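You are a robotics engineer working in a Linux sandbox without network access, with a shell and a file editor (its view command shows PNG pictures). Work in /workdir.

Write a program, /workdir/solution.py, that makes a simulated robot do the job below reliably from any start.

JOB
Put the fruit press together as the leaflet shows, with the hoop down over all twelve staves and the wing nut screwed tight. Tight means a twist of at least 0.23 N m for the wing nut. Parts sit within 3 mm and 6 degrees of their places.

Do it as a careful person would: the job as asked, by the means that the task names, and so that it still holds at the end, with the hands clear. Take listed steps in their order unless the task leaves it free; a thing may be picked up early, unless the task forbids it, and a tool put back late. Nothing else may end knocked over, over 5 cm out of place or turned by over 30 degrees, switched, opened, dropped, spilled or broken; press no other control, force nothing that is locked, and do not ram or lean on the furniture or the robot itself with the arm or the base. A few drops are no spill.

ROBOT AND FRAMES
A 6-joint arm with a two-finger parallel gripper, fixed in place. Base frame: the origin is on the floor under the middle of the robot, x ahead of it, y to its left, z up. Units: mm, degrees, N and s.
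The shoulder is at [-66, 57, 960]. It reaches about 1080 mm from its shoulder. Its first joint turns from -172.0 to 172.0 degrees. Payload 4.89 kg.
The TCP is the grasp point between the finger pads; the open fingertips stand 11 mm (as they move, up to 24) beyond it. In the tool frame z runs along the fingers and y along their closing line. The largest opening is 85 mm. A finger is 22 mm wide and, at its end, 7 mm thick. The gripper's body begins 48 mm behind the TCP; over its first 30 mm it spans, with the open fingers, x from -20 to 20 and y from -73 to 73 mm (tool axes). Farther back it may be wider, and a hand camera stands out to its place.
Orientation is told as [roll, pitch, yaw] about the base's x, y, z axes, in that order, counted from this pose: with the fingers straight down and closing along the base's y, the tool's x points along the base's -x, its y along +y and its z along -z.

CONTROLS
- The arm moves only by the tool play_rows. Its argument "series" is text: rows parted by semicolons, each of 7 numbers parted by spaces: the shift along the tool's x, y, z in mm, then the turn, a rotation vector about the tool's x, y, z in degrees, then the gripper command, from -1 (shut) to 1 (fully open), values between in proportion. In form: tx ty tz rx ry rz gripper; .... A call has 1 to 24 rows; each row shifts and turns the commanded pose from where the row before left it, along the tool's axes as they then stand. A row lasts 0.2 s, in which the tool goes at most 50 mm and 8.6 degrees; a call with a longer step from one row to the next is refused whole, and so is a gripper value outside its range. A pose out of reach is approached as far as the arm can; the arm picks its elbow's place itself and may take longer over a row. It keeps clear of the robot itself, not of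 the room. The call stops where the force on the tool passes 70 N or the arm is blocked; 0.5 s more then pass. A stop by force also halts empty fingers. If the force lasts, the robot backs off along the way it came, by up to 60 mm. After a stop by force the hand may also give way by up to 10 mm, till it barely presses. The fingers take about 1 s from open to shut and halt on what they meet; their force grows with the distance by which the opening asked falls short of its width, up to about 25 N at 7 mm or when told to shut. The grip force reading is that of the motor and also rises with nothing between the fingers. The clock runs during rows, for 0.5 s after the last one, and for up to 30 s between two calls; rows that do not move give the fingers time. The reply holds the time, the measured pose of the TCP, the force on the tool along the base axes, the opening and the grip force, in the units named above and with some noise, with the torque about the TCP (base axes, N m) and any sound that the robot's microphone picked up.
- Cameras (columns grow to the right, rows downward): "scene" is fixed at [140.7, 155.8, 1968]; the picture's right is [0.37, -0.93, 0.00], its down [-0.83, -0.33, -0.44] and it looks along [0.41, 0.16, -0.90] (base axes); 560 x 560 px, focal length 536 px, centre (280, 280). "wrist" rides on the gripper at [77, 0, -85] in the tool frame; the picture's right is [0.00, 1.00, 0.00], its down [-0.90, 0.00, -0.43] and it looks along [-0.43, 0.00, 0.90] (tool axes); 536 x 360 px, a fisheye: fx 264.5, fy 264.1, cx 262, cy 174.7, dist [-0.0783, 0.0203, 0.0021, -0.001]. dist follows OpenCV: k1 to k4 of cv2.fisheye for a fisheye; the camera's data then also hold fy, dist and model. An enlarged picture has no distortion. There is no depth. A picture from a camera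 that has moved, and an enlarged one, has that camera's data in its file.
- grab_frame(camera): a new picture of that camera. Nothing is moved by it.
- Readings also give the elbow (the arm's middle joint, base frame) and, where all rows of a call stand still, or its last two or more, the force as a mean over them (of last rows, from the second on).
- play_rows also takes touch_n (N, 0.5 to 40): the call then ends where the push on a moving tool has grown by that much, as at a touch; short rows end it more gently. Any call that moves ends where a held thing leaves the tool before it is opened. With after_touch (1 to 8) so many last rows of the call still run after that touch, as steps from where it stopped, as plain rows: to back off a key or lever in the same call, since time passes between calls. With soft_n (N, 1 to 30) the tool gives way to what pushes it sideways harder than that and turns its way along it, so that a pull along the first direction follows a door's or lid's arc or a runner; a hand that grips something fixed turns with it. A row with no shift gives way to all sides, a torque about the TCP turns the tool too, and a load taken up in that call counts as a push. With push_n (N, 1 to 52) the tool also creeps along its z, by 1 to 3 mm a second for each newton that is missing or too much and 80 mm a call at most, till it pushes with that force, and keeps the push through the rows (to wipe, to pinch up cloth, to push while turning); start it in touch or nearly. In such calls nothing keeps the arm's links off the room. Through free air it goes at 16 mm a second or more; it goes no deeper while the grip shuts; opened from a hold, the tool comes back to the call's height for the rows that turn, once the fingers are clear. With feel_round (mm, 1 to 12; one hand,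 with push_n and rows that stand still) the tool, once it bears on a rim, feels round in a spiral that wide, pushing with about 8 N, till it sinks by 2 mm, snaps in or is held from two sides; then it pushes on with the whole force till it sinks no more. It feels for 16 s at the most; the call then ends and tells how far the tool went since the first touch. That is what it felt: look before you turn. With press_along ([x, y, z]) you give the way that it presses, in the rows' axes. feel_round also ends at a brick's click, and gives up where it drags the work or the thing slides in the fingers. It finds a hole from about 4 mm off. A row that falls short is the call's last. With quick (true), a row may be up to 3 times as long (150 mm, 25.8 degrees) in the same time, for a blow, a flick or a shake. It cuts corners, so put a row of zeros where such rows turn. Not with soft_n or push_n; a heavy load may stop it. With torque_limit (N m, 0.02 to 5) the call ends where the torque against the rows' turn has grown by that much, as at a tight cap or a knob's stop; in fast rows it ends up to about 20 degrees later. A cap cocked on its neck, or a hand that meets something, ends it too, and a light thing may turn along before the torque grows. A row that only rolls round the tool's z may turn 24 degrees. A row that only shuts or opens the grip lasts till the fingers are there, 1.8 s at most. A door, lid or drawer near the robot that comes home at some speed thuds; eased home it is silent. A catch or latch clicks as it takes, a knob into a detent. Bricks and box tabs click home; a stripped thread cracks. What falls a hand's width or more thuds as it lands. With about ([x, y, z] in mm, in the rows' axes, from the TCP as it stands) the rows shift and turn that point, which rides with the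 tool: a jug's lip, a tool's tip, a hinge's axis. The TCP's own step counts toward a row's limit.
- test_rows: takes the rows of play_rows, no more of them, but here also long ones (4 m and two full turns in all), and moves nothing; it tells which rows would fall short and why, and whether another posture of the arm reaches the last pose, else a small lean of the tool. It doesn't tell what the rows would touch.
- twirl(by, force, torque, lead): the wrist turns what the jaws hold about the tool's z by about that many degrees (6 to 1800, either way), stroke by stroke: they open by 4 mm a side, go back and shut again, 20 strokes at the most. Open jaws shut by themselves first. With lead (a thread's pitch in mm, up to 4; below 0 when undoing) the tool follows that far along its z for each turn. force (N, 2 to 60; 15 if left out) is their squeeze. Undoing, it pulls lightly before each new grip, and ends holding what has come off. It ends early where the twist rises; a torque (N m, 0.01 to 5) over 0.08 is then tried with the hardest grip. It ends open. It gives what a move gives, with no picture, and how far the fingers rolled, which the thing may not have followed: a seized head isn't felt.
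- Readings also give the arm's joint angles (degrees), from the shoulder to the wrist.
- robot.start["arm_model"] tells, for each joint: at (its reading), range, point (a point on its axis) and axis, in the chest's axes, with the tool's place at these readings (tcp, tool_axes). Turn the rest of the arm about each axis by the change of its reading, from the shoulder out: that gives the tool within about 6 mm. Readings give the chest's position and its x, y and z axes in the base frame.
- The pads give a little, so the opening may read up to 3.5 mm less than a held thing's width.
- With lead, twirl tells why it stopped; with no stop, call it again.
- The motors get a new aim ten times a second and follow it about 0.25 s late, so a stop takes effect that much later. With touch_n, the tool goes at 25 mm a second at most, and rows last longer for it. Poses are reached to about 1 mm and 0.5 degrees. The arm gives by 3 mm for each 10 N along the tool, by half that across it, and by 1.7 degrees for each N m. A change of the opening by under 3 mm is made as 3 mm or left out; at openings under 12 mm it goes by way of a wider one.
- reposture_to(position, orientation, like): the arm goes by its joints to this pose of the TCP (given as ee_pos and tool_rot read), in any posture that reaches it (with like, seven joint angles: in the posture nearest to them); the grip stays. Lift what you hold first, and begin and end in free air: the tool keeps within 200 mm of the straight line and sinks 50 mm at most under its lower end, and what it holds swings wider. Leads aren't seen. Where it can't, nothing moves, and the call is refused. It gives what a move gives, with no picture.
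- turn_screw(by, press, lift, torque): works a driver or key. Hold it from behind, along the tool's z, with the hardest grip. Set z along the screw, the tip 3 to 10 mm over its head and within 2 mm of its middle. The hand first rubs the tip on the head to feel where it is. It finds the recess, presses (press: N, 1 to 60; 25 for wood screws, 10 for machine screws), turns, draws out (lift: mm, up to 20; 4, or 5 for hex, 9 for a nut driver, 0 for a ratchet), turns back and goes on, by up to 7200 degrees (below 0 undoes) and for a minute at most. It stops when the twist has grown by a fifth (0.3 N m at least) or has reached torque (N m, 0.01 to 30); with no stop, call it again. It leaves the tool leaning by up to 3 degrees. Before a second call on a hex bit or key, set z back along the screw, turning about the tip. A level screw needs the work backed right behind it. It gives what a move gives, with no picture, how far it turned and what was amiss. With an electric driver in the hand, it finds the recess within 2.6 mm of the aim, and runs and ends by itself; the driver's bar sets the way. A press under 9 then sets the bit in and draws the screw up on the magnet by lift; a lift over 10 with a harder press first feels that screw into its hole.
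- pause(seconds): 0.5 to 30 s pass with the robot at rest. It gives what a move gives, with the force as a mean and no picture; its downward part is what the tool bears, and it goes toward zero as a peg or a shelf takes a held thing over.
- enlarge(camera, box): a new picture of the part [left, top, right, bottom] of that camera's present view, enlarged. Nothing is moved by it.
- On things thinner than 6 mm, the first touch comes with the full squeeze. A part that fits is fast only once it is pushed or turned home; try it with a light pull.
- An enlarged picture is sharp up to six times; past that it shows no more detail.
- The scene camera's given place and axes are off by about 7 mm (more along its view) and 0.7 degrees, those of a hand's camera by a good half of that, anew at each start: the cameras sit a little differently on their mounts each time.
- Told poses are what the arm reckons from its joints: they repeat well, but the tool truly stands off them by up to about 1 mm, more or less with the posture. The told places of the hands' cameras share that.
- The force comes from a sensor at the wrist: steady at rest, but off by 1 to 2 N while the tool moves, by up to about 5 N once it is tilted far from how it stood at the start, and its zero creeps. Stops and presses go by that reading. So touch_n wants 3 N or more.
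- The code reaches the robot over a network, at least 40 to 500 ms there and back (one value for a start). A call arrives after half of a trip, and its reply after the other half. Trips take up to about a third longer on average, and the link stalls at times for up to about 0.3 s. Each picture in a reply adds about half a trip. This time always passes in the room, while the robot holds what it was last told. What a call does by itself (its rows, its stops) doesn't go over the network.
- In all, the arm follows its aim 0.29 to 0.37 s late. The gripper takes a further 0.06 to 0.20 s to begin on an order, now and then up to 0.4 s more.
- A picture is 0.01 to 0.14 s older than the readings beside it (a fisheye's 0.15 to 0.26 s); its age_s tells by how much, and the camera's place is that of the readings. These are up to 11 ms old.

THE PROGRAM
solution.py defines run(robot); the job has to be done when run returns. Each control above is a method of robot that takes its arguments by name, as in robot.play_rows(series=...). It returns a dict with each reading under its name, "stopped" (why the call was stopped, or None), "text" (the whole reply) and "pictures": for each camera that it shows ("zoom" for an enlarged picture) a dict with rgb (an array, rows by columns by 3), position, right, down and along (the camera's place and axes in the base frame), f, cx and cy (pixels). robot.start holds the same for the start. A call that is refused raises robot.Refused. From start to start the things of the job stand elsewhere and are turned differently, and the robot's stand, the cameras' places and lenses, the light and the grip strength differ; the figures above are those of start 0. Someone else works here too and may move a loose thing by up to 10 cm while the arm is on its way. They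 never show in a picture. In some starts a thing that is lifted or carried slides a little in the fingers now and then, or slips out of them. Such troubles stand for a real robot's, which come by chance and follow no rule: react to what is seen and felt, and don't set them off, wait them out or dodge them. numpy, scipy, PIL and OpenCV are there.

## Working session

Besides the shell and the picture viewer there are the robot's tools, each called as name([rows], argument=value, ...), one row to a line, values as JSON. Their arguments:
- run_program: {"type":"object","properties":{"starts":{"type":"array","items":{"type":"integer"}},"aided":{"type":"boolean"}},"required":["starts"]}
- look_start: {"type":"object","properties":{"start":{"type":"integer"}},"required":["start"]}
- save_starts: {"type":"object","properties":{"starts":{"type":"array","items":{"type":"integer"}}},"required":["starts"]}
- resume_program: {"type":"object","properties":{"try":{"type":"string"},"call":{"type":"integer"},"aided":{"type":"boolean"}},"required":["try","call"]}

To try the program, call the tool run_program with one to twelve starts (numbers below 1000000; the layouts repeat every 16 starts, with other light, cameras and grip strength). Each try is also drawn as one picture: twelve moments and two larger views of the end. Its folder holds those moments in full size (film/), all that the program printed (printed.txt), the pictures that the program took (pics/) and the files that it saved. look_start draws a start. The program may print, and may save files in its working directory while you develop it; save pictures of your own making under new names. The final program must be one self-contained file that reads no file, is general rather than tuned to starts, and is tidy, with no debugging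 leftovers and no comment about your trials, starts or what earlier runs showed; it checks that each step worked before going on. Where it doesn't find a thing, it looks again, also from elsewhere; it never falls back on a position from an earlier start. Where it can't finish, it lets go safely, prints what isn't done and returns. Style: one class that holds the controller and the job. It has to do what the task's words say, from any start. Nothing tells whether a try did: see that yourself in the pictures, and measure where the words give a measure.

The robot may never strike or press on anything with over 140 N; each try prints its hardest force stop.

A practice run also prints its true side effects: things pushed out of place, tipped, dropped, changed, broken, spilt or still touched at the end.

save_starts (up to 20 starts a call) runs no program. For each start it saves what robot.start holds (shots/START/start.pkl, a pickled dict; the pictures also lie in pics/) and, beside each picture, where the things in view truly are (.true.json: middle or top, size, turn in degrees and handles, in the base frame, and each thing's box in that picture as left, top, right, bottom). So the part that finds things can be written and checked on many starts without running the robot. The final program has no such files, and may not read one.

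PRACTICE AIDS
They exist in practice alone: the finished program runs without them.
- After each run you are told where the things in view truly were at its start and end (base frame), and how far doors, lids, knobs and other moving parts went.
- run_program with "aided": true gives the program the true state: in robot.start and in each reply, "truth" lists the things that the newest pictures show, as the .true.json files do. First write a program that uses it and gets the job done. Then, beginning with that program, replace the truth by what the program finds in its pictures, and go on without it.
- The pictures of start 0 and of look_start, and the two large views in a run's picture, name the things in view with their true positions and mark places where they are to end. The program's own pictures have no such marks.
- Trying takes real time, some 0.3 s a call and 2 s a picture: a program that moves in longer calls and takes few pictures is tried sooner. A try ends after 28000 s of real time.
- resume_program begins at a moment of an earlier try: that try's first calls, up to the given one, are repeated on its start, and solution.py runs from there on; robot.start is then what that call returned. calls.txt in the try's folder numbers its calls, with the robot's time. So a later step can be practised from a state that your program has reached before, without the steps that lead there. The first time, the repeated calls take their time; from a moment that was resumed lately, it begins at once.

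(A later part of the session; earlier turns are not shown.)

```bash
cd /workdir && cat src/a_vision.py
```

```text
"""Puts the fruit press together in the leaflet's order.

Every part is found by fitting its outline to pictures of the hand camera, which is first
calibrated on the pan. A part is measured again in the fingers before it is set in, and is
lowered by touch. The hand leans, so that the tall spindle passes beside its palm.

Lengths are in mm and angles in degrees. Poses are 4 x 4 matrices; a part's frame lies in the
middle of its underside, with z along its axis.
"""
from contextlib import suppress
from functools import lru_cache
from itertools import islice, product
from types import SimpleNamespace

import cv2
import numpy as np
from scipy.ndimage import maximum_filter
from scipy.spatial.transform import Rotation

# ---------------------------------------------------------------------------------- shapes

PAN_FLOOR, SOCKET_TOP, SPINDLE_TOP = 42.0, 62.0, 216.5
SOCKET_RADIUS = 62.0
BOARD = 10.0


def shape(height, radius, solids, circles=(), sides=(), lines=()):
    """A part's model. Solids are rings (r0, r1, z0, z1) or boxes (x0, x1, y0, y1, z0, z1); its
    outline is made of circles (r, z), cylinder sides (r, z0, z1) and groups of straight lines."""
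    return SimpleNamespace(height=height, radius=radius, solids=solids, circles=circles,
                           sides=sides, lines=lines)


def at_each_socket(*lines):
    """Lines given for one socket, repeated for all twelve."""
    return [Rotation.from_euler("z", angle, degrees=True).apply(line)
            for angle in range(0, 360, 30) for line in lines]


def on_each_wing(*ends):
    """A line given by its ends (r, z), on both faces of both wings of the nut."""
    return [[(side * r, y, z) for r, z in ends] for side in (-1, 1) for y in (-4.2, 4.2)]


def rectangle(x, y, z):
    return [[(-x, s * y, z), (x, s * y, z)] for s in (-1, 1)] + \
           [[(s * x, -y, z), (s * x, y, z)] for s in (-1, 1)]


SHAPES = {
    "pan": shape(
        SPINDLE_TOP, 102,
        [(0, 101, 28, PAN_FLOOR), (98.2, 101.4, 28, 55), (54.8, 55.8, 28, 61), (69.5, 71, 28, 61.4), (0, 5.5, 28, 216.1)],
        circles=[(101.8, 55.8), (97.7, 55.8), (4, SPINDLE_TOP)], sides=[(5.7, 150, 208)],
        lines=[at_each_socket([(r, -12, z), (r, 12, z)])
               for r, z in ((53.5, 62), (56.6, 60.4), (67.4, 60.4), (71.4, 62))]
        + [at_each_socket(*[[(58, y, 60.4), (66, y, 60.4)] for y in (-13.4, 13.4)])]),
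    "spout": shape(
        48, 128, [(100, 128, -5, 5, 37, 47)],
        lines=[[[(104, y, 42), (126, y, 42)]] for y in (-6, 6)] + [[[(128, -5, 45), (128, 5, 45)]]]),
    "strainer": shape(
        19, 51, [(7, 51, 0, 3), (7, 12, 0, 19)],
        circles=[(51, 3), (12, 19), (7.7, 19)], sides=[(12, 5, 17)]),
    "ram": shape(
        90, 50, [(7, 50, 0, 18.3), (7, 21, 0, 90)],
        circles=[(50, 18.3), (21, 90), (8.7, 90), (6.6, 88)], sides=[(21, 25, 85)]),
    "stave": shape(
        105, 14, [(-12.6, 12.6, -4.6, 4.6, 0.4, 104.6)],
        lines=[rectangle(12.7, 4.7, 104.7), rectangle(12.7, 4.7, 0.3),
               [[(x, y, 22), (x, y, 102)] for x in (-12.8, 12.8) for y in (-4.9, 4.9)]]),
    "hoop": shape(
        28, 74, [(69.5, 74, 0, 27.4), (60, 74, 13, 15)],
        circles=[(74, 28), (71.7, 28), (69.2, 25.5), (59.7, 15)]),
    "block": shape(
        18, 27, [(7.5, 27, 0, 18)],
        circles=[(27, 18), (8.7, 18), (6.7, 16)], sides=[(27, 3, 15)]),
    "washer": shape(
        10, 20, [(7.3, 20, 0, 10)],
        circles=[(20, 10), (8, 10), (6.8, 8.6)], sides=[(20, 2, 8)]),
    "nut": shape(
        32, 34, [(7, 14, 0, 22.5), *[(*x, -3.9, 3.9, *z) for x0, x1, z in (
            (14, 20, (8.5, 22.5)), (20, 25, (10.5, 27)), (25, 33.2, (13, 30.6))) for x in ((x0, x1), (-x1, -x0))]],
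        circles=[(13.9, 22.5), (7.9, 22.5), (6.4, 21), (14.1, 0.3)], sides=[(14.1, 2, 20)],
        lines=[on_each_wing((15, 23.5), (24.5, 31)), on_each_wing((15, 6.2), (32, 12.2)),
               on_each_wing((33.4, 14), (33.4, 30)),
               on_each_wing((26, 31), (33, 31)) + [[(x, -3, 31), (x, 3, 31)] for x in (-33.6, 33.6)]]),
}


# -------------------------------------------------------------------------------- geometry

def turn(vector):
    return cv2.Rodrigues(np.radians(np.array(vector, float)))[0]


def turn_vector(rotation):
    return Rotation.from_matrix(rotation).as_rotvec(degrees=True)


def frame(position=(0, 0, 0), rotation=np.eye(3)):
    pose = np.eye(4)
    pose[:3, :3], pose[:3, 3] = rotation, position
    return pose


def upright(position, yaw=0.0):
    return frame(position, turn([0, 0, yaw]))


def shifted(pose, by):
    return frame(by) @ pose


def nudged(pose, step):
    """The pose after a shift and a turn along its own axes."""
    return pose @ frame(step[:3], turn(step[3:]))


def inverse(pose):
    return frame(-pose[:3, :3].T @ pose[:3, 3], pose[:3, :3].T)


def carry(pose, points):
    return np.asarray(points, float) @ pose[:3, :3].T + pose[:3, 3]


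def yaw_of(pose):
    return np.degrees(np.arctan2(-pose[0, 1], pose[1, 1]))


def lean_of(pose):
    return np.degrees(np.arccos(np.clip(pose[2, 2], -1, 1)))


def wrap(angle, period=360.0):
    return (angle + period / 2) % period - period / 2


def apart(a, b):
    """The level distance between two poses."""
    return np.linalg.norm(a[:2, 3] - b[:2, 3])


def distance(bodies, points):
    """The signed distance of each point from the nearest of the bodies, given as (pose, solids)."""
    nearest = np.full(points.shape[:-1], np.inf)
    for pose, solids in bodies:
        x, y, z = np.moveaxis(carry(inverse(pose), points), -1, 0)
        for solid in solids:
            along = (np.hypot(x, y), z) if len(solid) == 4 else (x, y, z)
            bounds = [-np.inf, *solid[1:]] if len(solid) == 4 and solid[0] == 0 else solid
            gaps = np.array([np.maximum(low - v, v - high)
                             for v, low, high in zip(along, bounds[::2], bounds[1::2])])
            outside = np.sqrt((np.maximum(gaps, 0) ** 2).sum(0))
            nearest = np.minimum(nearest, outside + np.minimum(gaps.max(0), 0))
    return nearest


def skin(solids, spacing=8.0):
    """Points over the surfaces of the solids."""
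    def steps(low, high):
        return np.linspace(low, high, int(np.ceil((high - low) / spacing)) + 1)

    points = []
    for solid in solids:
        if len(solid) == 4:
            angles = steps(0, 2 * np.pi * solid[1]) / solid[1]
            points += [(solid[1] * np.cos(a), solid[1] * np.sin(a), z)
                       for a in angles for z in steps(*solid[2:])]
        else:
            grid = np.stack(np.meshgrid(*map(steps, solid[::2], solid[1::2])), -1).reshape(-1, 3)
            points += list(grid[((grid == solid[::2]) | (grid == solid[1::2])).any(1)])
    return np.array(points)


# --------------------------------------------------------------------------------- pictures

def make_view(picture, mount=None, blockers=()):
    """A picture with its camera's pose; mount corrects the told pose, blockers hide things."""
    told = frame(picture["position"], np.c_[picture["right"], picture["down"], picture["along"]])
    image = cv2.GaussianBlur(np.sqrt(picture["rgb"].astype(np.float32)) * 16, (0, 0), 0.8)
    return SimpleNamespace(
        rgb=picture["rgb"], image=image, field=edge_field(image), told=told, blockers=blockers,
        pose=told if mount is None else nudged(told, mount), f=picture["f"],
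        centre=np.array([picture["cx"], picture["cy"]]), lens=picture.get("dist"))


def project(view, points, camera=None):
    local = carry(inverse(view.pose if camera is None else camera), points)
    flat = local[..., :2] / np.maximum(local[..., 2:], 1.0)
    if view.lens is not None:
        spread = np.linalg.norm(flat, axis=-1, keepdims=True) + 1e-9
        angle = np.arctan(spread)
        flat = flat / spread * angle * np.polyval([*view.lens[::-1], 1], angle ** 2)
    return flat * view.f + view.centre


def pixel_size(view, point):
    return np.linalg.norm(point - view.pose[:3, 3]) / view.f


def in_picture(view, pixels, margin=3):
    size = np.array(view.rgb.shape[1::-1])
    return ((pixels > margin) & (pixels < size - 1 - margin)).all(-1)


def sample(image, pixels):
    grid = np.atleast_3d(pixels) if pixels.ndim == 3 else pixels[:, None]
    values = cv2.remap(image, grid.astype(np.float32), None, cv2.INTER_LINEAR,
                       borderMode=cv2.BORDER_REPLICATE)
    return values if pixels.ndim == 3 else values[:, 0]


def edge_field(image):
    """Per pixel, the doubled direction of the colour gradient, of length 0 (flat) to 1 (an edge)."""
    gx, gy = (cv2.Sobel(image, cv2.CV_32F, *order, scale=1 / 8) for order in ((1, 0), (0, 1)))
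    field = np.dstack([(gx * gx - gy * gy).sum(2), 2 * (gx * gy).sum(2)])
    square = np.linalg.norm(field, axis=2, keepdims=True) + 1e-6
    return field / (square + max(2.0, 6 * float(np.median(square))))


def doubled(normals):
    return np.stack([normals[..., 0] ** 2 - normals[..., 1] ** 2,
                     2 * normals[..., 0] * normals[..., 1]], -1)


@lru_cache(maxsize=None)
def fixed_outline(kind):
    """Rows of point, direction and group number along a part's circles and lines."""
    rows = []
    for group, (r, z) in enumerate(SHAPES[kind].circles):
        for a in np.linspace(0, 2 * np.pi, int(20 + r), endpoint=False):
            rows.append([r * np.cos(a), r * np.sin(a), z, -np.sin(a), np.cos(a), 0, group])
    for group, lines in enumerate(SHAPES[kind].lines, len(SHAPES[kind].circles)):
        for start, end in np.array(lines, float):
            length = np.linalg.norm(end - start)
            count = int(2.5 + length / 6) if kind == "pan" else int(3 + length / 5)
            rows += [[*(start + (end - start) * (i + 0.5) / count), *(end - start) / length, group]
                     for i in range(count)]
    return np.array(rows)


def outline(view, kind, pose, others=()):
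    """The points, directions and groups of the part's outline that the view can see."""
    eye = carry(inverse(pose), view.pose[:3, 3])
    rows = [fixed_outline(kind)]
    for r, z0, z1 in SHAPES[kind].sides:
        if np.hypot(*eye[:2]) > 1.5 * r:
            for side in (-1, 1):
                a = np.arctan2(eye[1], eye[0]) + side * np.arccos(r / np.hypot(*eye[:2]))
                rows.append([[r * np.cos(a), r * np.sin(a), z, 0, 0, 1, rows[0][-1, 6] + 1]
                             for z in np.linspace(z0, z1, int(3 + (z1 - z0) / 5))])
    rows = np.vstack(rows)
    rows = rows[in_picture(view, project(view, carry(pose, rows[:, :3])))]
    points = carry(pose, rows[:, :3])
    rays = view.pose[:3, 3] - points
    lengths = np.linalg.norm(rays, axis=1)
    near = np.cumsum(np.linspace(0.8, 7, 44))[:, None, None] * rays / lengths[:, None] + points
    seen = distance([(pose, SHAPES[kind].solids)], near).min(0, initial=1) > -0.05
    others = [body for body in others if apart(body[0], pose) < 260]
    seen &= distance(others, near).min(0, initial=9) > 1.0
    if view.blockers:
        far = np.minimum(np.linspace(40, 160, 25)[:, None], lengths) / lengths
        seen &= distance(view.blockers, view.pose[:3, 3] - far[..., None] * rays).min(0, initial=9) > 0.3
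    return rows[seen, :3], rows[seen, 3:6], rows[seen, 6].astype(int)


def traced(view, pose, points, directions):
    """Where outline points lie in the picture, and the outline's normals there."""
    pixels = project(view, carry(pose, points))
    along = project(view, carry(pose, points + 0.5 * directions)) - pixels
    along /= np.linalg.norm(along, axis=-1, keepdims=True) + 1e-9
    return pixels, np.stack([-along[..., 1], along[..., 0]], -1)


def nearest_edges(view, pixels, normals, reach):
    """For each pixel, the offset along its normal to the likeliest edge, and whether one is there."""
    offsets = np.arange(-np.ceil(reach) - 1.5, np.ceil(reach) + 1.6, 0.5)
    along = np.c_[-normals[:, 1], normals[:, 0]]
    profile = sum(sample(view.image, (pixels + k * along)[:, None] + offsets[:, None] * normals[:, None])
                  for k in (-1.5, 0, 1.5)) / 3
    slope = np.linalg.norm(profile[:, 2:] - profile[:, :-2], axis=2)
    before, here, after = slope[:, :-2], slope[:, 1:-1], slope[:, 2:]
    offsets = offsets[2:-2]
    merit = np.where((here >= before) & (here > after) & (here > 2),
                     np.sqrt(here) * np.exp(-(offsets / reach) ** 2), 0)
    rows, best = np.arange(len(pixels)), merit.argmax(1)
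    before, here, after = before[rows, best], here[rows, best], after[rows, best]
    fine = 0.25 * (before - after) / np.minimum(before - 2 * here + after, -1e-6)
    return offsets[best] + fine, merit[rows, best] > 0


def support(views, kind, pose, others=()):
    """How well the pictures show the part's outline at this pose: about 0 (not) to 1 (fully)."""
    values, groups = [], []
    for view in views:
        points, directions, group = outline(view, kind, pose, others)
        if len(points):
            pixels, normals = traced(view, pose, points, directions)
            offset, found = nearest_edges(view, pixels, normals, 1.5)
            close = found * np.exp(-(offset / max(1.0, 0.6 / pixel_size(view, pose[:3, 3]))) ** 2)
            there = pixels + (found * offset)[:, None] * normals
            values.append(close * (sample(view.field, there) * doubled(normals)).sum(1))
            groups.append(group)
    if sum(map(len, values)) < 16:
        return 0.0
    values, groups = np.concatenate(values), np.concatenate(groups)
    weights = 1 / np.sqrt(np.bincount(groups)[groups])
    return float(np.average(values, weights=weights))


def fit(views, kind, pose, spread, others=(), start=np.zeros(6), pivot=np.zeros(3), mount=None,
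        reaches=(2.0, 1.2, 0.7, 0.5)):
    """Draws the part's outline onto the pictures' edges, beginning one step (start) from the pose.
    spread is the doubt about the pose along and about its own axes, which go through the pivot.
    With mount, the camera's mount is fitted too, in place."""
    spread = np.r_[spread, [5, 5, 5, 0.5, 0.5, 0.5] if mount is not None else np.zeros(6)]
    free = np.flatnonzero(spread)
    state = np.r_[start, np.zeros(6) if mount is None else mount]

    def pose_at(state):
        return nudged(pose @ frame(pivot), state[:6]) @ frame(-pivot)

    def pixels_at(view, points, state):
        camera = None if mount is None else nudged(view.told, state[6:])
        return project(view, carry(pose_at(state), points), camera)

    outlines = [outline(view, kind, pose_at(state), others) for view in views]
    for reach in reaches:
        slopes, misses = [np.zeros((0, len(free)))], [np.zeros(0)]
        for view, (points, directions, _) in zip(views, outlines):
            if len(points) < 6:
                continue
            pixels, normals = traced(view, pose_at(state), points, directions)
            pixel = pixel_size(view, carry(pose, points.mean(0)))
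            offset, found = nearest_edges(view, pixels, normals, max(1.3, reach / pixel))
            moved = [((pixels_at(view, points, state + 0.01 * np.eye(12)[i]) - pixels) * normals).sum(1)
                     for i in free]
            slopes.append(np.array(moved).T[found] * pixel / 0.01)
            misses.append(offset[found] * pixel)
        slopes, misses, step = np.vstack(slopes), np.concatenate(misses), np.zeros(len(free))
        for scale in reach * np.array([1, 0.6, 0.4, 0.3, 0.3]):
            weighted = slopes.T / (1 + ((misses - slopes @ step) / scale) ** 2) / 0.5 ** 2
            step = np.linalg.solve(weighted @ slopes + np.diag(spread[free] ** -2.0),
                                   weighted @ misses - state[free] / spread[free] ** 2)
        state[free] += step
        if mount is not None:
            mount[:] = state[6:]
            for view in views:
                view.pose = nudged(view.told, mount)
    return pose_at(state)


def refine(views, kind, pose, spread, others=(), pivot=np.zeros(3), tries=2):
    """The part's pose and its support, searched for within 2.5 spreads of the given pose."""
    spread = np.array(spread, float)
    lever = np.sqrt(((fixed_outline(kind)[:, None, :3] - pivot) ** 2 * (1 - np.eye(3))).sum(2).max(0))
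    travel = 2.5 * spread * np.r_[1, 1, 1, np.radians(lever)]
    grain = next(g for g in np.arange(0.6, 9, 0.2) if np.prod(2 * (travel // g) + 1) < 5000)
    axes = [np.arange(-n, n + 1) * 2.5 * s / max(n, 1) for n, s in zip(travel // grain, spread)]
    steps = np.stack(np.meshgrid(*axes, indexing="ij"), -1).reshape(-1, 6)
    rotations = Rotation.from_rotvec(steps[:, 3:], degrees=True).as_matrix()
    scores = -0.004 * ((steps / np.maximum(spread, 1e-6)) ** 2).sum(1)
    for view in views:
        points, directions, groups = outline(view, kind, pose, others)
        keep = slice(None, None, len(points) // 150 + 1)
        points, directions, groups = points[keep], directions[keep], groups[keep]
        if len(points) > 5:
            normals = traced(view, pose, points, directions)[1]
            moved = (points - pivot) @ rotations.transpose(0, 2, 1) + pivot + steps[:, None, :3]
            field = cv2.GaussianBlur(view.field, (0, 0), 0.4 * grain / pixel_size(view, pose[:3, 3]))
            meeting = (sample(field, project(view, carry(pose, moved))) * doubled(normals)).sum(2)
            scores += np.average(meeting, 1, 1 / np.sqrt(np.bincount(groups)[groups])) / len(views)
    scores = scores.reshape([len(axis) for axis in axes])
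    peaks = np.flatnonzero(scores == maximum_filter(scores, 3))
    fits = [fit(views, kind, pose, spread, others, steps[i], pivot, reaches=(grain, 0.8, 0.6, 0.5))
            for i in peaks[np.argsort(-scores.flat[peaks])][:tries]]
    return max(((support(views, kind, found, others), found) for found in fits), key=lambda item: item[0])


def plan_view(view, centre, half, z, pixel):
    """The picture as seen from straight above on the level z; rows run along x, columns along y."""
    steps = np.arange(-half, half, pixel)
    grid = np.stack(np.meshgrid(centre[0] + steps, centre[1] + steps, [z], indexing="ij"), -1)[:, :, 0]
    pixels = project(view, grid)
    coarse = pixel / pixel_size(view, [*centre[:2], z])
    image = cv2.GaussianBlur(view.image, (0, 0), 0.4 * coarse) if coarse > 1.5 else view.image
    return sample(image, pixels), in_picture(view, pixels), grid


def scan(view, kind, centre, half, levels, yaws=(0.0,), pixel=1.2, count=6):
    """The likeliest upright poses of a part on the given levels, as (score, pose), best first."""
    rows = fixed_outline(kind)
    rows = rows[(np.abs(rows[:, 5]) < 0.7) & (rows[:, 2] > 1) & (rows[:, 2] < 200)]
    heights = np.where(rows[:, 5] == 0, rows[:, 2], np.round(rows[:, 2] / 6) * 6)
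    weights = 1 / np.sqrt(np.bincount(rows[:, 6].astype(int))[rows[:, 6].astype(int)])
    size = int(np.hypot(rows[:, 0], rows[:, 1]).max() / pixel) + 2
    found = []
    for level in levels:
        scores = np.zeros(len(yaws), object)
        for z in np.unique(heights):
            image, valid, grid = plan_view(view, centre, half + size * pixel, level + z, pixel)
            field = cv2.GaussianBlur(edge_field(image) * valid[..., None], (0, 0), 0.6)
            layer = heights == z
            for i, yaw in enumerate(yaws):
                spots = np.rint(rows[layer, :3] @ turn([0, 0, yaw]).T / pixel).astype(int) + size
                normals = (rows[layer, 3:6] @ turn([0, 0, yaw]).T)[:, :2] * [1, -1]
                normals /= np.linalg.norm(normals, axis=1, keepdims=True)
                kernel = np.zeros((2 * size + 1, 2 * size + 1, 2), np.float32)
                np.add.at(kernel, (spots[:, 0], spots[:, 1]), doubled(normals) * weights[layer, None])
                scores[i] = scores[i] + cv2.matchTemplate(field, kernel, cv2.TM_CCORR)
        scores = np.array(list(scores)) / weights.sum()
        best = scores.max(0)
        for i, j in np.argwhere((best == maximum_filter(best, int(14 / pixel))) & (best > 0.15)):
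            found.append((float(best[i, j]), upright([*grid[i + size, j + size, :2], level],
                                                     yaws[scores[:, i, j].argmax()])))
    return sorted(found, key=lambda item: -item[0])[:count]
```

```bash
cd /workdir && sed -n 1,400p src/b_robot.py
```

```text
# --------------------------------------------------------------------------- hand and arm

DOWNWARD = np.diag([-1.0, 1.0, -1.0])
OPEN = 85.0


def pointing(yaw, tilt):
    """The tool's axes: fingers down, the hand leaning by tilt to its camera's side, which is -x
    at yaw 0."""
    return turn([0, 0, yaw]) @ turn([0, -tilt, 0]) @ DOWNWARD


def fingertip(width):
    """How far the fingertips stand beyond the TCP."""
    return np.sqrt(57.5 ** 2 - (width / 2 - 5.5) ** 2) - 33


@lru_cache(maxsize=None)
def hand_solids(width):
    half, tip = width / 2, fingertip(width)
    crank = np.radians(30) - np.arcsin((half - 5.5) / 57.5)
    knuckle = np.array([30.6 + 32 * np.cos(crank), -84 + 32 * np.sin(crank)])
    finger = [(-11, 11, half, half + 7.5, tip - 38, tip), (-11, 11, half, half + 14, tip - 45, tip - 16),
              (-14, 14, half + 2, half + 31, tip - 58, tip - 33), (-14, 14, 25, knuckle[0], -92, -72)]
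    finger += [(-14, 14, y - 7, y + 7, z - 7, z + 7)
               for y, z in np.linspace(knuckle, [half + 25.5, tip - 52], 5)]
    finger += [(-20, 20, y - 6, y + 6, z - 7, z + 7)
               for y, z in np.linspace([12.7, -78], [half + 7, tip - 45], 5)]
    return finger + [(x0, x1, -y1, -y0, z0, z1) for x0, x1, y0, y1, z0, z1 in finger] + [
        (-20, 20, -32, 32, -80, -52), (0, 38, -242, -75), (62, 103, -14, 14, -116, -76),
        (30, 70, -14, 14, -135, -100), (-70, -38, -15, 15, -128, -88)]


@lru_cache(maxsize=None)
def hand_skin(width):
    return skin(hand_solids(width), 9.0)


def read_arm(start):
    """The arm's joints, without the one that does not move."""
    model = {name: np.array(value) for name, value in start["arm_model"].items()}
    moving = np.linalg.norm(model["axis"], axis=1) > 0.5
    return SimpleNamespace(
        chest=frame(start["chest position"], np.array(start["chest axes"]).T), moving=moving,
        at=model["at"][moving], points=model["point"][moving], axes=model["axis"][moving],
        limits=model["range"][moving] + [14, -14], tool=frame(model["tcp"], model["tool_axes"].T))


def chain(arm, angles):
    """The joints' points and axes and the tool's pose at these angles."""
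    pose, points, axes = arm.chest, [], []
    for point, axis, angle in zip(arm.points, arm.axes, angles - arm.at):
        points.append(carry(pose, point))
        axes.append(pose[:3, :3] @ axis)
        rotation = turn(axis * angle)
        pose = pose @ frame(point - rotation @ point, rotation)
    return np.array(points), np.array(axes), pose @ arm.tool


def polar(arm, point):
    """A point's distance and bearing from the arm's first axis."""
    x, y = np.asarray(point)[:2] - carry(arm.chest, arm.points[0])[:2]
    return np.hypot(x, y), np.degrees(np.arctan2(y, x))


def wrist_yaw(arm, pose):
    """The tool's yaw, counted so that the last joint stays within its range."""
    neutral = polar(arm, pose[:3, 3])[1] - 15
    return neutral + wrap(yaw_of(pose) - neutral)


def posture(arm, pose):
    """The joint angles that reach the pose well within their ranges, or None."""
    home = arm.chest @ arm.tool
    swing = polar(arm, pose[:3, 3])[1] - polar(arm, home[:3, 3])[1]
    angles = arm.at + [swing, 0, 0, 0, 0, swing - wrist_yaw(arm, pose) + wrist_yaw(arm, home)]
    for _ in range(14):
        points, axes, tool = chain(arm, angles)
        miss = np.r_[pose[:3, 3] - tool[:3, 3], 5 * turn_vector(pose[:3, :3] @ tool[:3, :3].T)]
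        if np.linalg.norm(miss) < 1:
            return angles if 30 < abs(angles[4]) < 150 else None
        slopes = np.c_[np.radians(np.cross(axes, tool[:3, 3] - points)), 5 * axes]
        step = np.linalg.solve(slopes @ slopes.T + 0.02 * np.eye(6), slopes @ miss)
        angles = np.clip(angles + step / max(1, np.abs(step).max() / 25), *arm.limits.T)
    return None


def wrist_points(arm, angles):
    """Points along the middle of the forearm and the wrist."""
    points, axes, _ = chain(arm, angles)
    corners = [*points[2:5], points[5] - 100 * axes[5]]
    return np.vstack([np.linspace(a, b, 6) for a, b in zip(corners, corners[1:])])


def keep_shoulder_off(arm, edge):
    """Limits the first joint, so that the shoulder's housing stays short of the table's edge at x."""
    reach = (edge - 15 - carry(arm.chest, arm.points[0])[0]) / 190
    arm.limits[0, 0] = -np.degrees(np.arcsin(np.clip(reach, 0.58, 1)))


def steps_between(start, goal, length, angle):
    """Poses from start to goal in a straight line, no farther apart than this length and angle."""
    shift, twist = goal[:3, 3] - start[:3, 3], turn_vector(start[:3, :3].T @ goal[:3, :3])
    count = int(max(np.linalg.norm(shift) / length, np.linalg.norm(twist) / angle)) + 1
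    return [frame(start[:3, 3] + shift * i / count, start[:3, :3] @ turn(twist * i / count))
            for i in range(1, count + 1)]


def series(start, poses, opening):
    """The rows that lead from start through the poses."""
    changes = [inverse(before) @ after for before, after in zip([start, *poses], poses)]
    rows = [[*change[:3, 3], *turn_vector(change[:3, :3]), 2 * opening / OPEN - 1] for change in changes]
    return "; ".join(" ".join(f"{value:.4f}" for value in row) for row in rows)


# ---------------------------------------------------------------------------------- the job

def grip(width, opening, height, tilts, yaws=range(0, 360, 15), back=0.0, side=0.0):
    """How a part is held: its width, the opening on the way to it, the height of the fingers'
    lowest corner over its underside, the hand's possible tilts and yaws, and how far the
    fingertips stand from its axis, away from the camera and along the closing line."""
    return SimpleNamespace(width=width, opening=opening, height=height, tilts=tilts, yaws=yaws,
                           back=back, side=side)


def hold(part, how, yaw, tilt):
    """The tool's pose for this grip on a part; the yaw counts from the part's own."""
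    rotation = pointing(0, tilt)
    tips = np.array([how.back, how.side, how.height + 11 * abs(np.sin(np.radians(tilt)))])
    return part @ upright([0, 0, 0], yaw) @ frame(tips - fingertip(how.width) * rotation[:, 2], rotation)


def step(name, kind, seat, entry, how):
    """A step of the leaflet: the part's seat on the pan and the height at which it is threaded."""
    return SimpleNamespace(name=name, kind=kind, seat=seat, entry=entry, how=how)


def leaflet():
    def on_spindle(name, kind, z, how):
        return step(name, kind, upright([0, 0, z]), SPINDLE_TOP, how)

    steps = [on_spindle("strainer disc", "strainer", PAN_FLOOR, grip(24, 44, 5.5, (40,), back=5)),
             on_spindle("ram", "ram", 45, grip(42, 62, 65, (30, 35), back=5))]
    for i in range(12):
        seat = upright([0, 0, 0], 90 + 30 * i) @ upright([SOCKET_RADIUS, 0, PAN_FLOOR], 90)
        steps.append(step(f"stave {i + 1}", "stave", seat, SOCKET_TOP, grip(10, 28, 80, (25,), (0, 180), back=5)))
    steps.append(step("hoop", "hoop", upright([0, 0, 134]), 147, grip(5, 20, 16.5, (0, 10), side=71.5)))
    for i, tilts in enumerate([(28, 35), (10, 25, 35), (10, 25, 35)]):
        steps.append(on_spindle(f"block {i + 1}", "block", 135 + 18 * i, grip(54, 70, 2, tilts, back=7)))
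    steps.append(on_spindle("washer", "washer", 189, grip(40, 56, 1.5, (0, 10, 25))))
    steps.append(on_spindle("wing nut", "nut", 199, grip(28, 44, 4, (0, 8, 15, 25), (0, 28, 152, 180, 208, 332))))
    return steps


def overlap(part, kind, pose):
    """Whether a part of this kind and pose would stand where a known part does."""
    return apart(part.pose, pose) < 0.6 * (SHAPES[part.kind].radius + SHAPES[kind].radius)


def wall(x, y, z, half_width, height=600):
    """A body that leans back from a line on the table, as the leaflet does."""
    return frame([x, y, z], turn([0, 20, 0])), [(0, 200, -half_width, half_width, -100, height)]


SEEN, LIKELY = 0.42, 0.32
TIGHT = 0.45
SMALL = ("block", "washer", "nut")
YAWS = {"pan": np.arange(0, 30, 5.0), "stave": np.arange(0, 180, 15.0), "nut": np.arange(0, 180, 12.0)}
RACK_RAILS, RACK_BOARD = (-30, 30, -14, 14, 0, 18), (-40, 40, -64, 64, -BOARD, 0)


class Stuck(Exception):
    """The job cannot go on."""


class Slipped(Exception):
    """The held part has left the fingers."""


class FruitPress:
    """Drives the robot and assembles the press."""

    def __init__(self, robot):
        self.robot = robot
        self.arm = read_arm(robot.start)
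        keep_shoulder_off(self.arm, 0)
        self.note(robot.start)
        self.aim, self.opening = self.tool, OPEN
        self.lens = make_view(robot.start["pictures"]["wrist"])
        self.camera = inverse(self.tool) @ self.lens.told
        self.mount = np.zeros(6)
        self.level = self.arm.chest[2, 3] - 60
        self.pan = None
        self.steps = leaflet()
        self.loose, self.seated = [], []
        self.rack, self.leaflet = [], []
        self.held = None

    # ------------------------------------------------------------------------------ motion

    def note(self, reply):
        rotation = Rotation.from_euler("xyz", reply["tool_rot"], degrees=True).as_matrix()
        self.tool = frame(reply["ee_pos"], rotation @ DOWNWARD)
        self.width = reply["gripper_width"]
        self.force, self.moment = np.array(reply["force"]), np.array(reply["moment"])
        self.angles = np.array(reply["joint angles"])[self.arm.moving]

    def play(self, poses, **options):
        """Moves through the poses; tells whether the last one was reached."""
        for first in range(0, len(poses), 24):
            batch = poses[first:first + 24]
            reply = self.robot.play_rows(series=series(self.aim, batch, self.opening), **options)
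            self.aim = batch[-1]
            self.note(reply)
            short = reply["stopped"] or np.linalg.norm(self.tool[:3, 3] - self.aim[:3, 3]) > 8
            if short:
                self.aim = self.tool
            if self.held and self.width < 0.6 * self.held.width:
                self.held = None
                raise Slipped
            if short:
                return False
        return True

    def go(self, *goals, stride=35.0, **options):
        """Moves in straight lines through the goals and comes to rest."""
        poses = []
        for start, goal in zip([self.aim, *goals], goals):
            poses += steps_between(start, goal, stride, 8.0)
        return self.play(poses + [goals[-1]] * 2, **options)

    def set_jaws(self, opening):
        self.opening = opening
        self.play([self.aim] * 3)

    def within_reach(self, pose):
        """The nearest pose on the same bearing that the arm reaches."""
        radius, bearing = polar(self.arm, pose[:3, 3])
        way = turn([0, 0, bearing]) @ [np.sign(500 - radius), 0, 0]
        for length in range(0, 400, 15):
            if posture(self.arm, shifted(pose, way * length)) is not None:
                return shifted(pose, way * length)
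        return pose

    def overhead(self, pose):
        """The pose raised till the hand and what it holds pass over the spindle and the leaflet."""
        points = hand_skin(10 if self.held else self.opening)
        if self.held:
            points = np.vstack([points, carry(self.held.pose, skin(SHAPES[self.held.kind].solids, 30))])
        lowest = carry(pose, np.vstack([points, hand_skin(10)]))[:, 2].min()
        pose = shifted(pose, [0, 0, max(self.level + SPINDLE_TOP + 20 - lowest, 0)])
        while distance(self.leaflet, carry(pose, points)).min() < 12:
            pose = shifted(pose, [0, 0, 15])
        return pose

    def route(self, goal, *onward):
        """A way up, across over everything and down to the goal, from which the arm gets on to
        the onward poses as well; None if there is none."""
        rise, fall = (self.within_reach(self.overhead(pose)) for pose in (self.aim, goal))
        first, last = posture(self.arm, rise), posture(self.arm, fall)
        if last is None:
            return None
        first = self.angles if first is None else first
        count = int(max(apart(rise, fall) / 100, np.abs(last - first).max() / 23)) + 1
        for bulge in (0, 12, 25) if count > 1 else (0,):
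            across = [first + share * (last - first) + bulge * np.sin(np.pi * share) * np.array([0, 1, -1, 0, 0, 0])
                      for share in np.arange(1, count) / count]
            way = [rise, *(self.within_reach(self.overhead(chain(self.arm, angles)[2])) for angles in across),
                   fall, goal]
            if "would fall short" not in self.robot.test_rows(series=series(self.aim, [*way, *onward], OPEN)):
                return way
        return None

    def travel(self, plans):
        """Takes the first plan that the arm can follow. A plan is a goal and poses that have to be
        within reach from there. Returns the plan's number once at its goal, else None."""
        for number, plan in enumerate(islice(plans, 12)):
            way = self.route(*plan)
            if way:
                return number if self.go(*way, stride=40.0) else None
        return None

    # ------------------------------------------------------------------------------ seeing

    def look(self, point, radius):
        """An enlarged picture of the surroundings of a point."""
        camera = nudged(self.tool @ self.camera, self.mount)
        half = max(45.0, self.lens.f * np.arctan(radius / np.linalg.norm(point - camera[:3, 3])))
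        size = np.array(self.lens.rgb.shape[1::-1])
        middle = np.clip(project(self.lens, point, camera), 0, size)
        box = np.r_[np.maximum(middle - half, 0), np.minimum(middle + half, size)]
        picture = self.robot.enlarge(camera="wrist", box=[int(v) for v in box])["pictures"]["zoom"]
        return make_view(picture, self.mount, [(self.tool, hand_solids(round(self.width)))])

    def vantages(self, point, away, slant, swing, aside):
        """Poses from which the camera sees the point, best first. It comes from the robot's side,
        swung round from there and slanting as asked, as far as the arm's reach allows."""
        bearing, sight = polar(self.arm, point)[1] + swing, turn([0, -18, 0])[:, 2]
        point = point + turn([0, 0, bearing]) @ [0, aside, 0]
        options = product(range(-10, 50, 5), range(-90, 91, 30))
        for other, veer in sorted(options, key=lambda option: abs(option[0] - slant) + 0.7 * abs(option[1])):
            rotation = pointing(bearing + veer, other - 18)
            pose = self.overhead(frame(point - rotation @ (self.camera[:3, 3] + away * sight), rotation))
            if posture(self.arm, pose) is not None:
                yield [pose]

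    def view_of(self, point, radius, away, slant=10, swing=0, aside=0):
        self.travel(self.vantages(point, away, slant, swing, aside))
        view = self.look(point, radius)
        view.spot, view.half = point, radius
        return view

    def press_bodies(self):
        bodies = [(self.pan, SHAPES["pan"].solids + SHAPES["spout"].solids)]
        return bodies + [(self.pan @ done.seat, SHAPES[done.kind].solids) for done in self.seated]

    def bodies(self, without=None):
        """The press and the loose parts."""
        return self.press_bodies() + [(part.pose, SHAPES[part.kind].solids)
                                      for part in self.loose if part is not without]

    # ----------------------------------------------------------------------------- the pan

    def spot_pan(self, view, centre, half, levels, others=()):
        """The pan's likeliest pose in one view, with its support."""
        options = [(0.0, None)]
        for _, rough in scan(view, "pan", centre, half, levels, YAWS["pan"], pixel=2.5, count=2):
            nearby = rough[2, 3] + np.array([-6, 0, 6])
            for _, pose in scan(view, "pan", rough[:3, 3], 8, nearby, YAWS["pan"], count=1):
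                bodies = [(pose @ seat, solids) for seat, solids in others]
                pose = fit([view], "pan", pose, [3, 3, 6, 0, 0, 3], bodies)
                options.append((support([view], "pan", pose, bodies), pose))
        return max(options, key=lambda option: option[0])

    def calibrate(self, rough):
        """Measures the pan and the camera's mount from all round; tells whether the views agree."""
        views, poses = [], []
        for stand in ((330, 10, -75), (300, 15, -20, -150), (260, 35, -10), (300, 15, 20, 150), (280, 25, 70)):
            view = self.view_of(carry(rough, [0, 0, 70]), 140, *stand)
            score, pose = self.spot_pan(view, rough[:3, 3], 110, [rough[2, 3]])
            if score > SEEN:
                views, poses, rough = views + [view], poses + [pose], pose
        if len(views) < 4:
            return False
        slopes = np.vstack([np.c_[np.eye(3), -view.told[:3, :3]] for view in views] + [0.2 * np.eye(6)[3:]])
        places = np.r_[np.concatenate([pose[:3, 3] for pose in poses]), np.zeros(3)]
        solution = np.linalg.lstsq(slopes, places, rcond=None)[0]
        mount = np.r_[solution[3:], np.zeros(3)]
        for view in views:
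            view.pose = nudged(view.told, mount)
        pan = fit(views, "pan", upright(solution[:3], yaw_of(rough)), [3, 3, 5, 0, 0, 3],
                  reaches=(2.0, 1.4, 1.0, 0.7, 0.5), mount=mount)
        if min(support([view], "pan", pan) for view in views) < SEEN:
            return False
        self.mount, self.level = mount, pan[2, 3]
        self.pan = max((pan @ upright([0, 0, 0], angle) for angle in range(0, 360, 30)),
                       key=lambda pose: support(views, "spout", pose))
        self.leaflet = [wall(pan[0, 3] + 120, pan[1, 3], self.level, 235, 310)]
        keep_shoulder_off(self.arm, pan[0, 3] - 235)
        return True

    def find_pan(self):
        for x, y in ((500, 250), (500, -100), (450, 600), (320, 250), (680, 250), (680, -100), (650, 550)):
            spot = carry(self.arm.chest, [x, y, self.level - self.arm.chest[2, 3]])
            view = self.view_of(spot, 300, 440)
            score, rough = self.spot_pan(view, spot, 220, self.level + np.arange(-60, 61, 12))
            if score > SEEN and (self.calibrate(rough) or self.calibrate(rough)):
                return
        raise Stuck("the pan was not found")

    def hiding_pan(self):
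        """What may hide the pan: the seated parts and the held one."""
        held = [(self.tool @ self.held.pose, SHAPES[self.held.kind].solids)] if self.held else []
        return self.press_bodies()[1:] + held

    def track_pan(self, view):
        """Measures the pan anew; tells whether the view shows it where it was."""
        expected = upright([*self.pan[:2, 3], self.level], yaw_of(self.pan))
        score, pose = refine([view], "pan", expected, [1.5, 1.5, 0.3, 0, 0, 0.8], self.hiding_pan())
        if score > SEEN:
            self.pan = pose
        return score > SEEN

    def refind_pan(self):
        """Finds the pan after it was moved, and returns the view that shows it."""
        seated = [(done.seat, SHAPES[done.kind].solids) for done in self.seated]
        for swing in (0, 60, -60, 30):
            view = self.view_of(carry(self.pan, [0, 0, 60]), 240, 420, 10, swing)
            score, pose = self.spot_pan(view, self.pan[:3, 3], 130, [self.level], seated)
            if score > LIKELY:
                self.pan = max((upright([*pose[:2, 3], self.level], yaw_of(pose) + angle)
                                for angle in range(0, 360, 30)),
                               key=lambda pan: support([view], "spout", pan)
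                               - abs(wrap(yaw_of(pan) - yaw_of(self.pan))) / 200)
                if self.track_pan(view):
                    return view
        raise Stuck("the pan is no longer to be seen")
```

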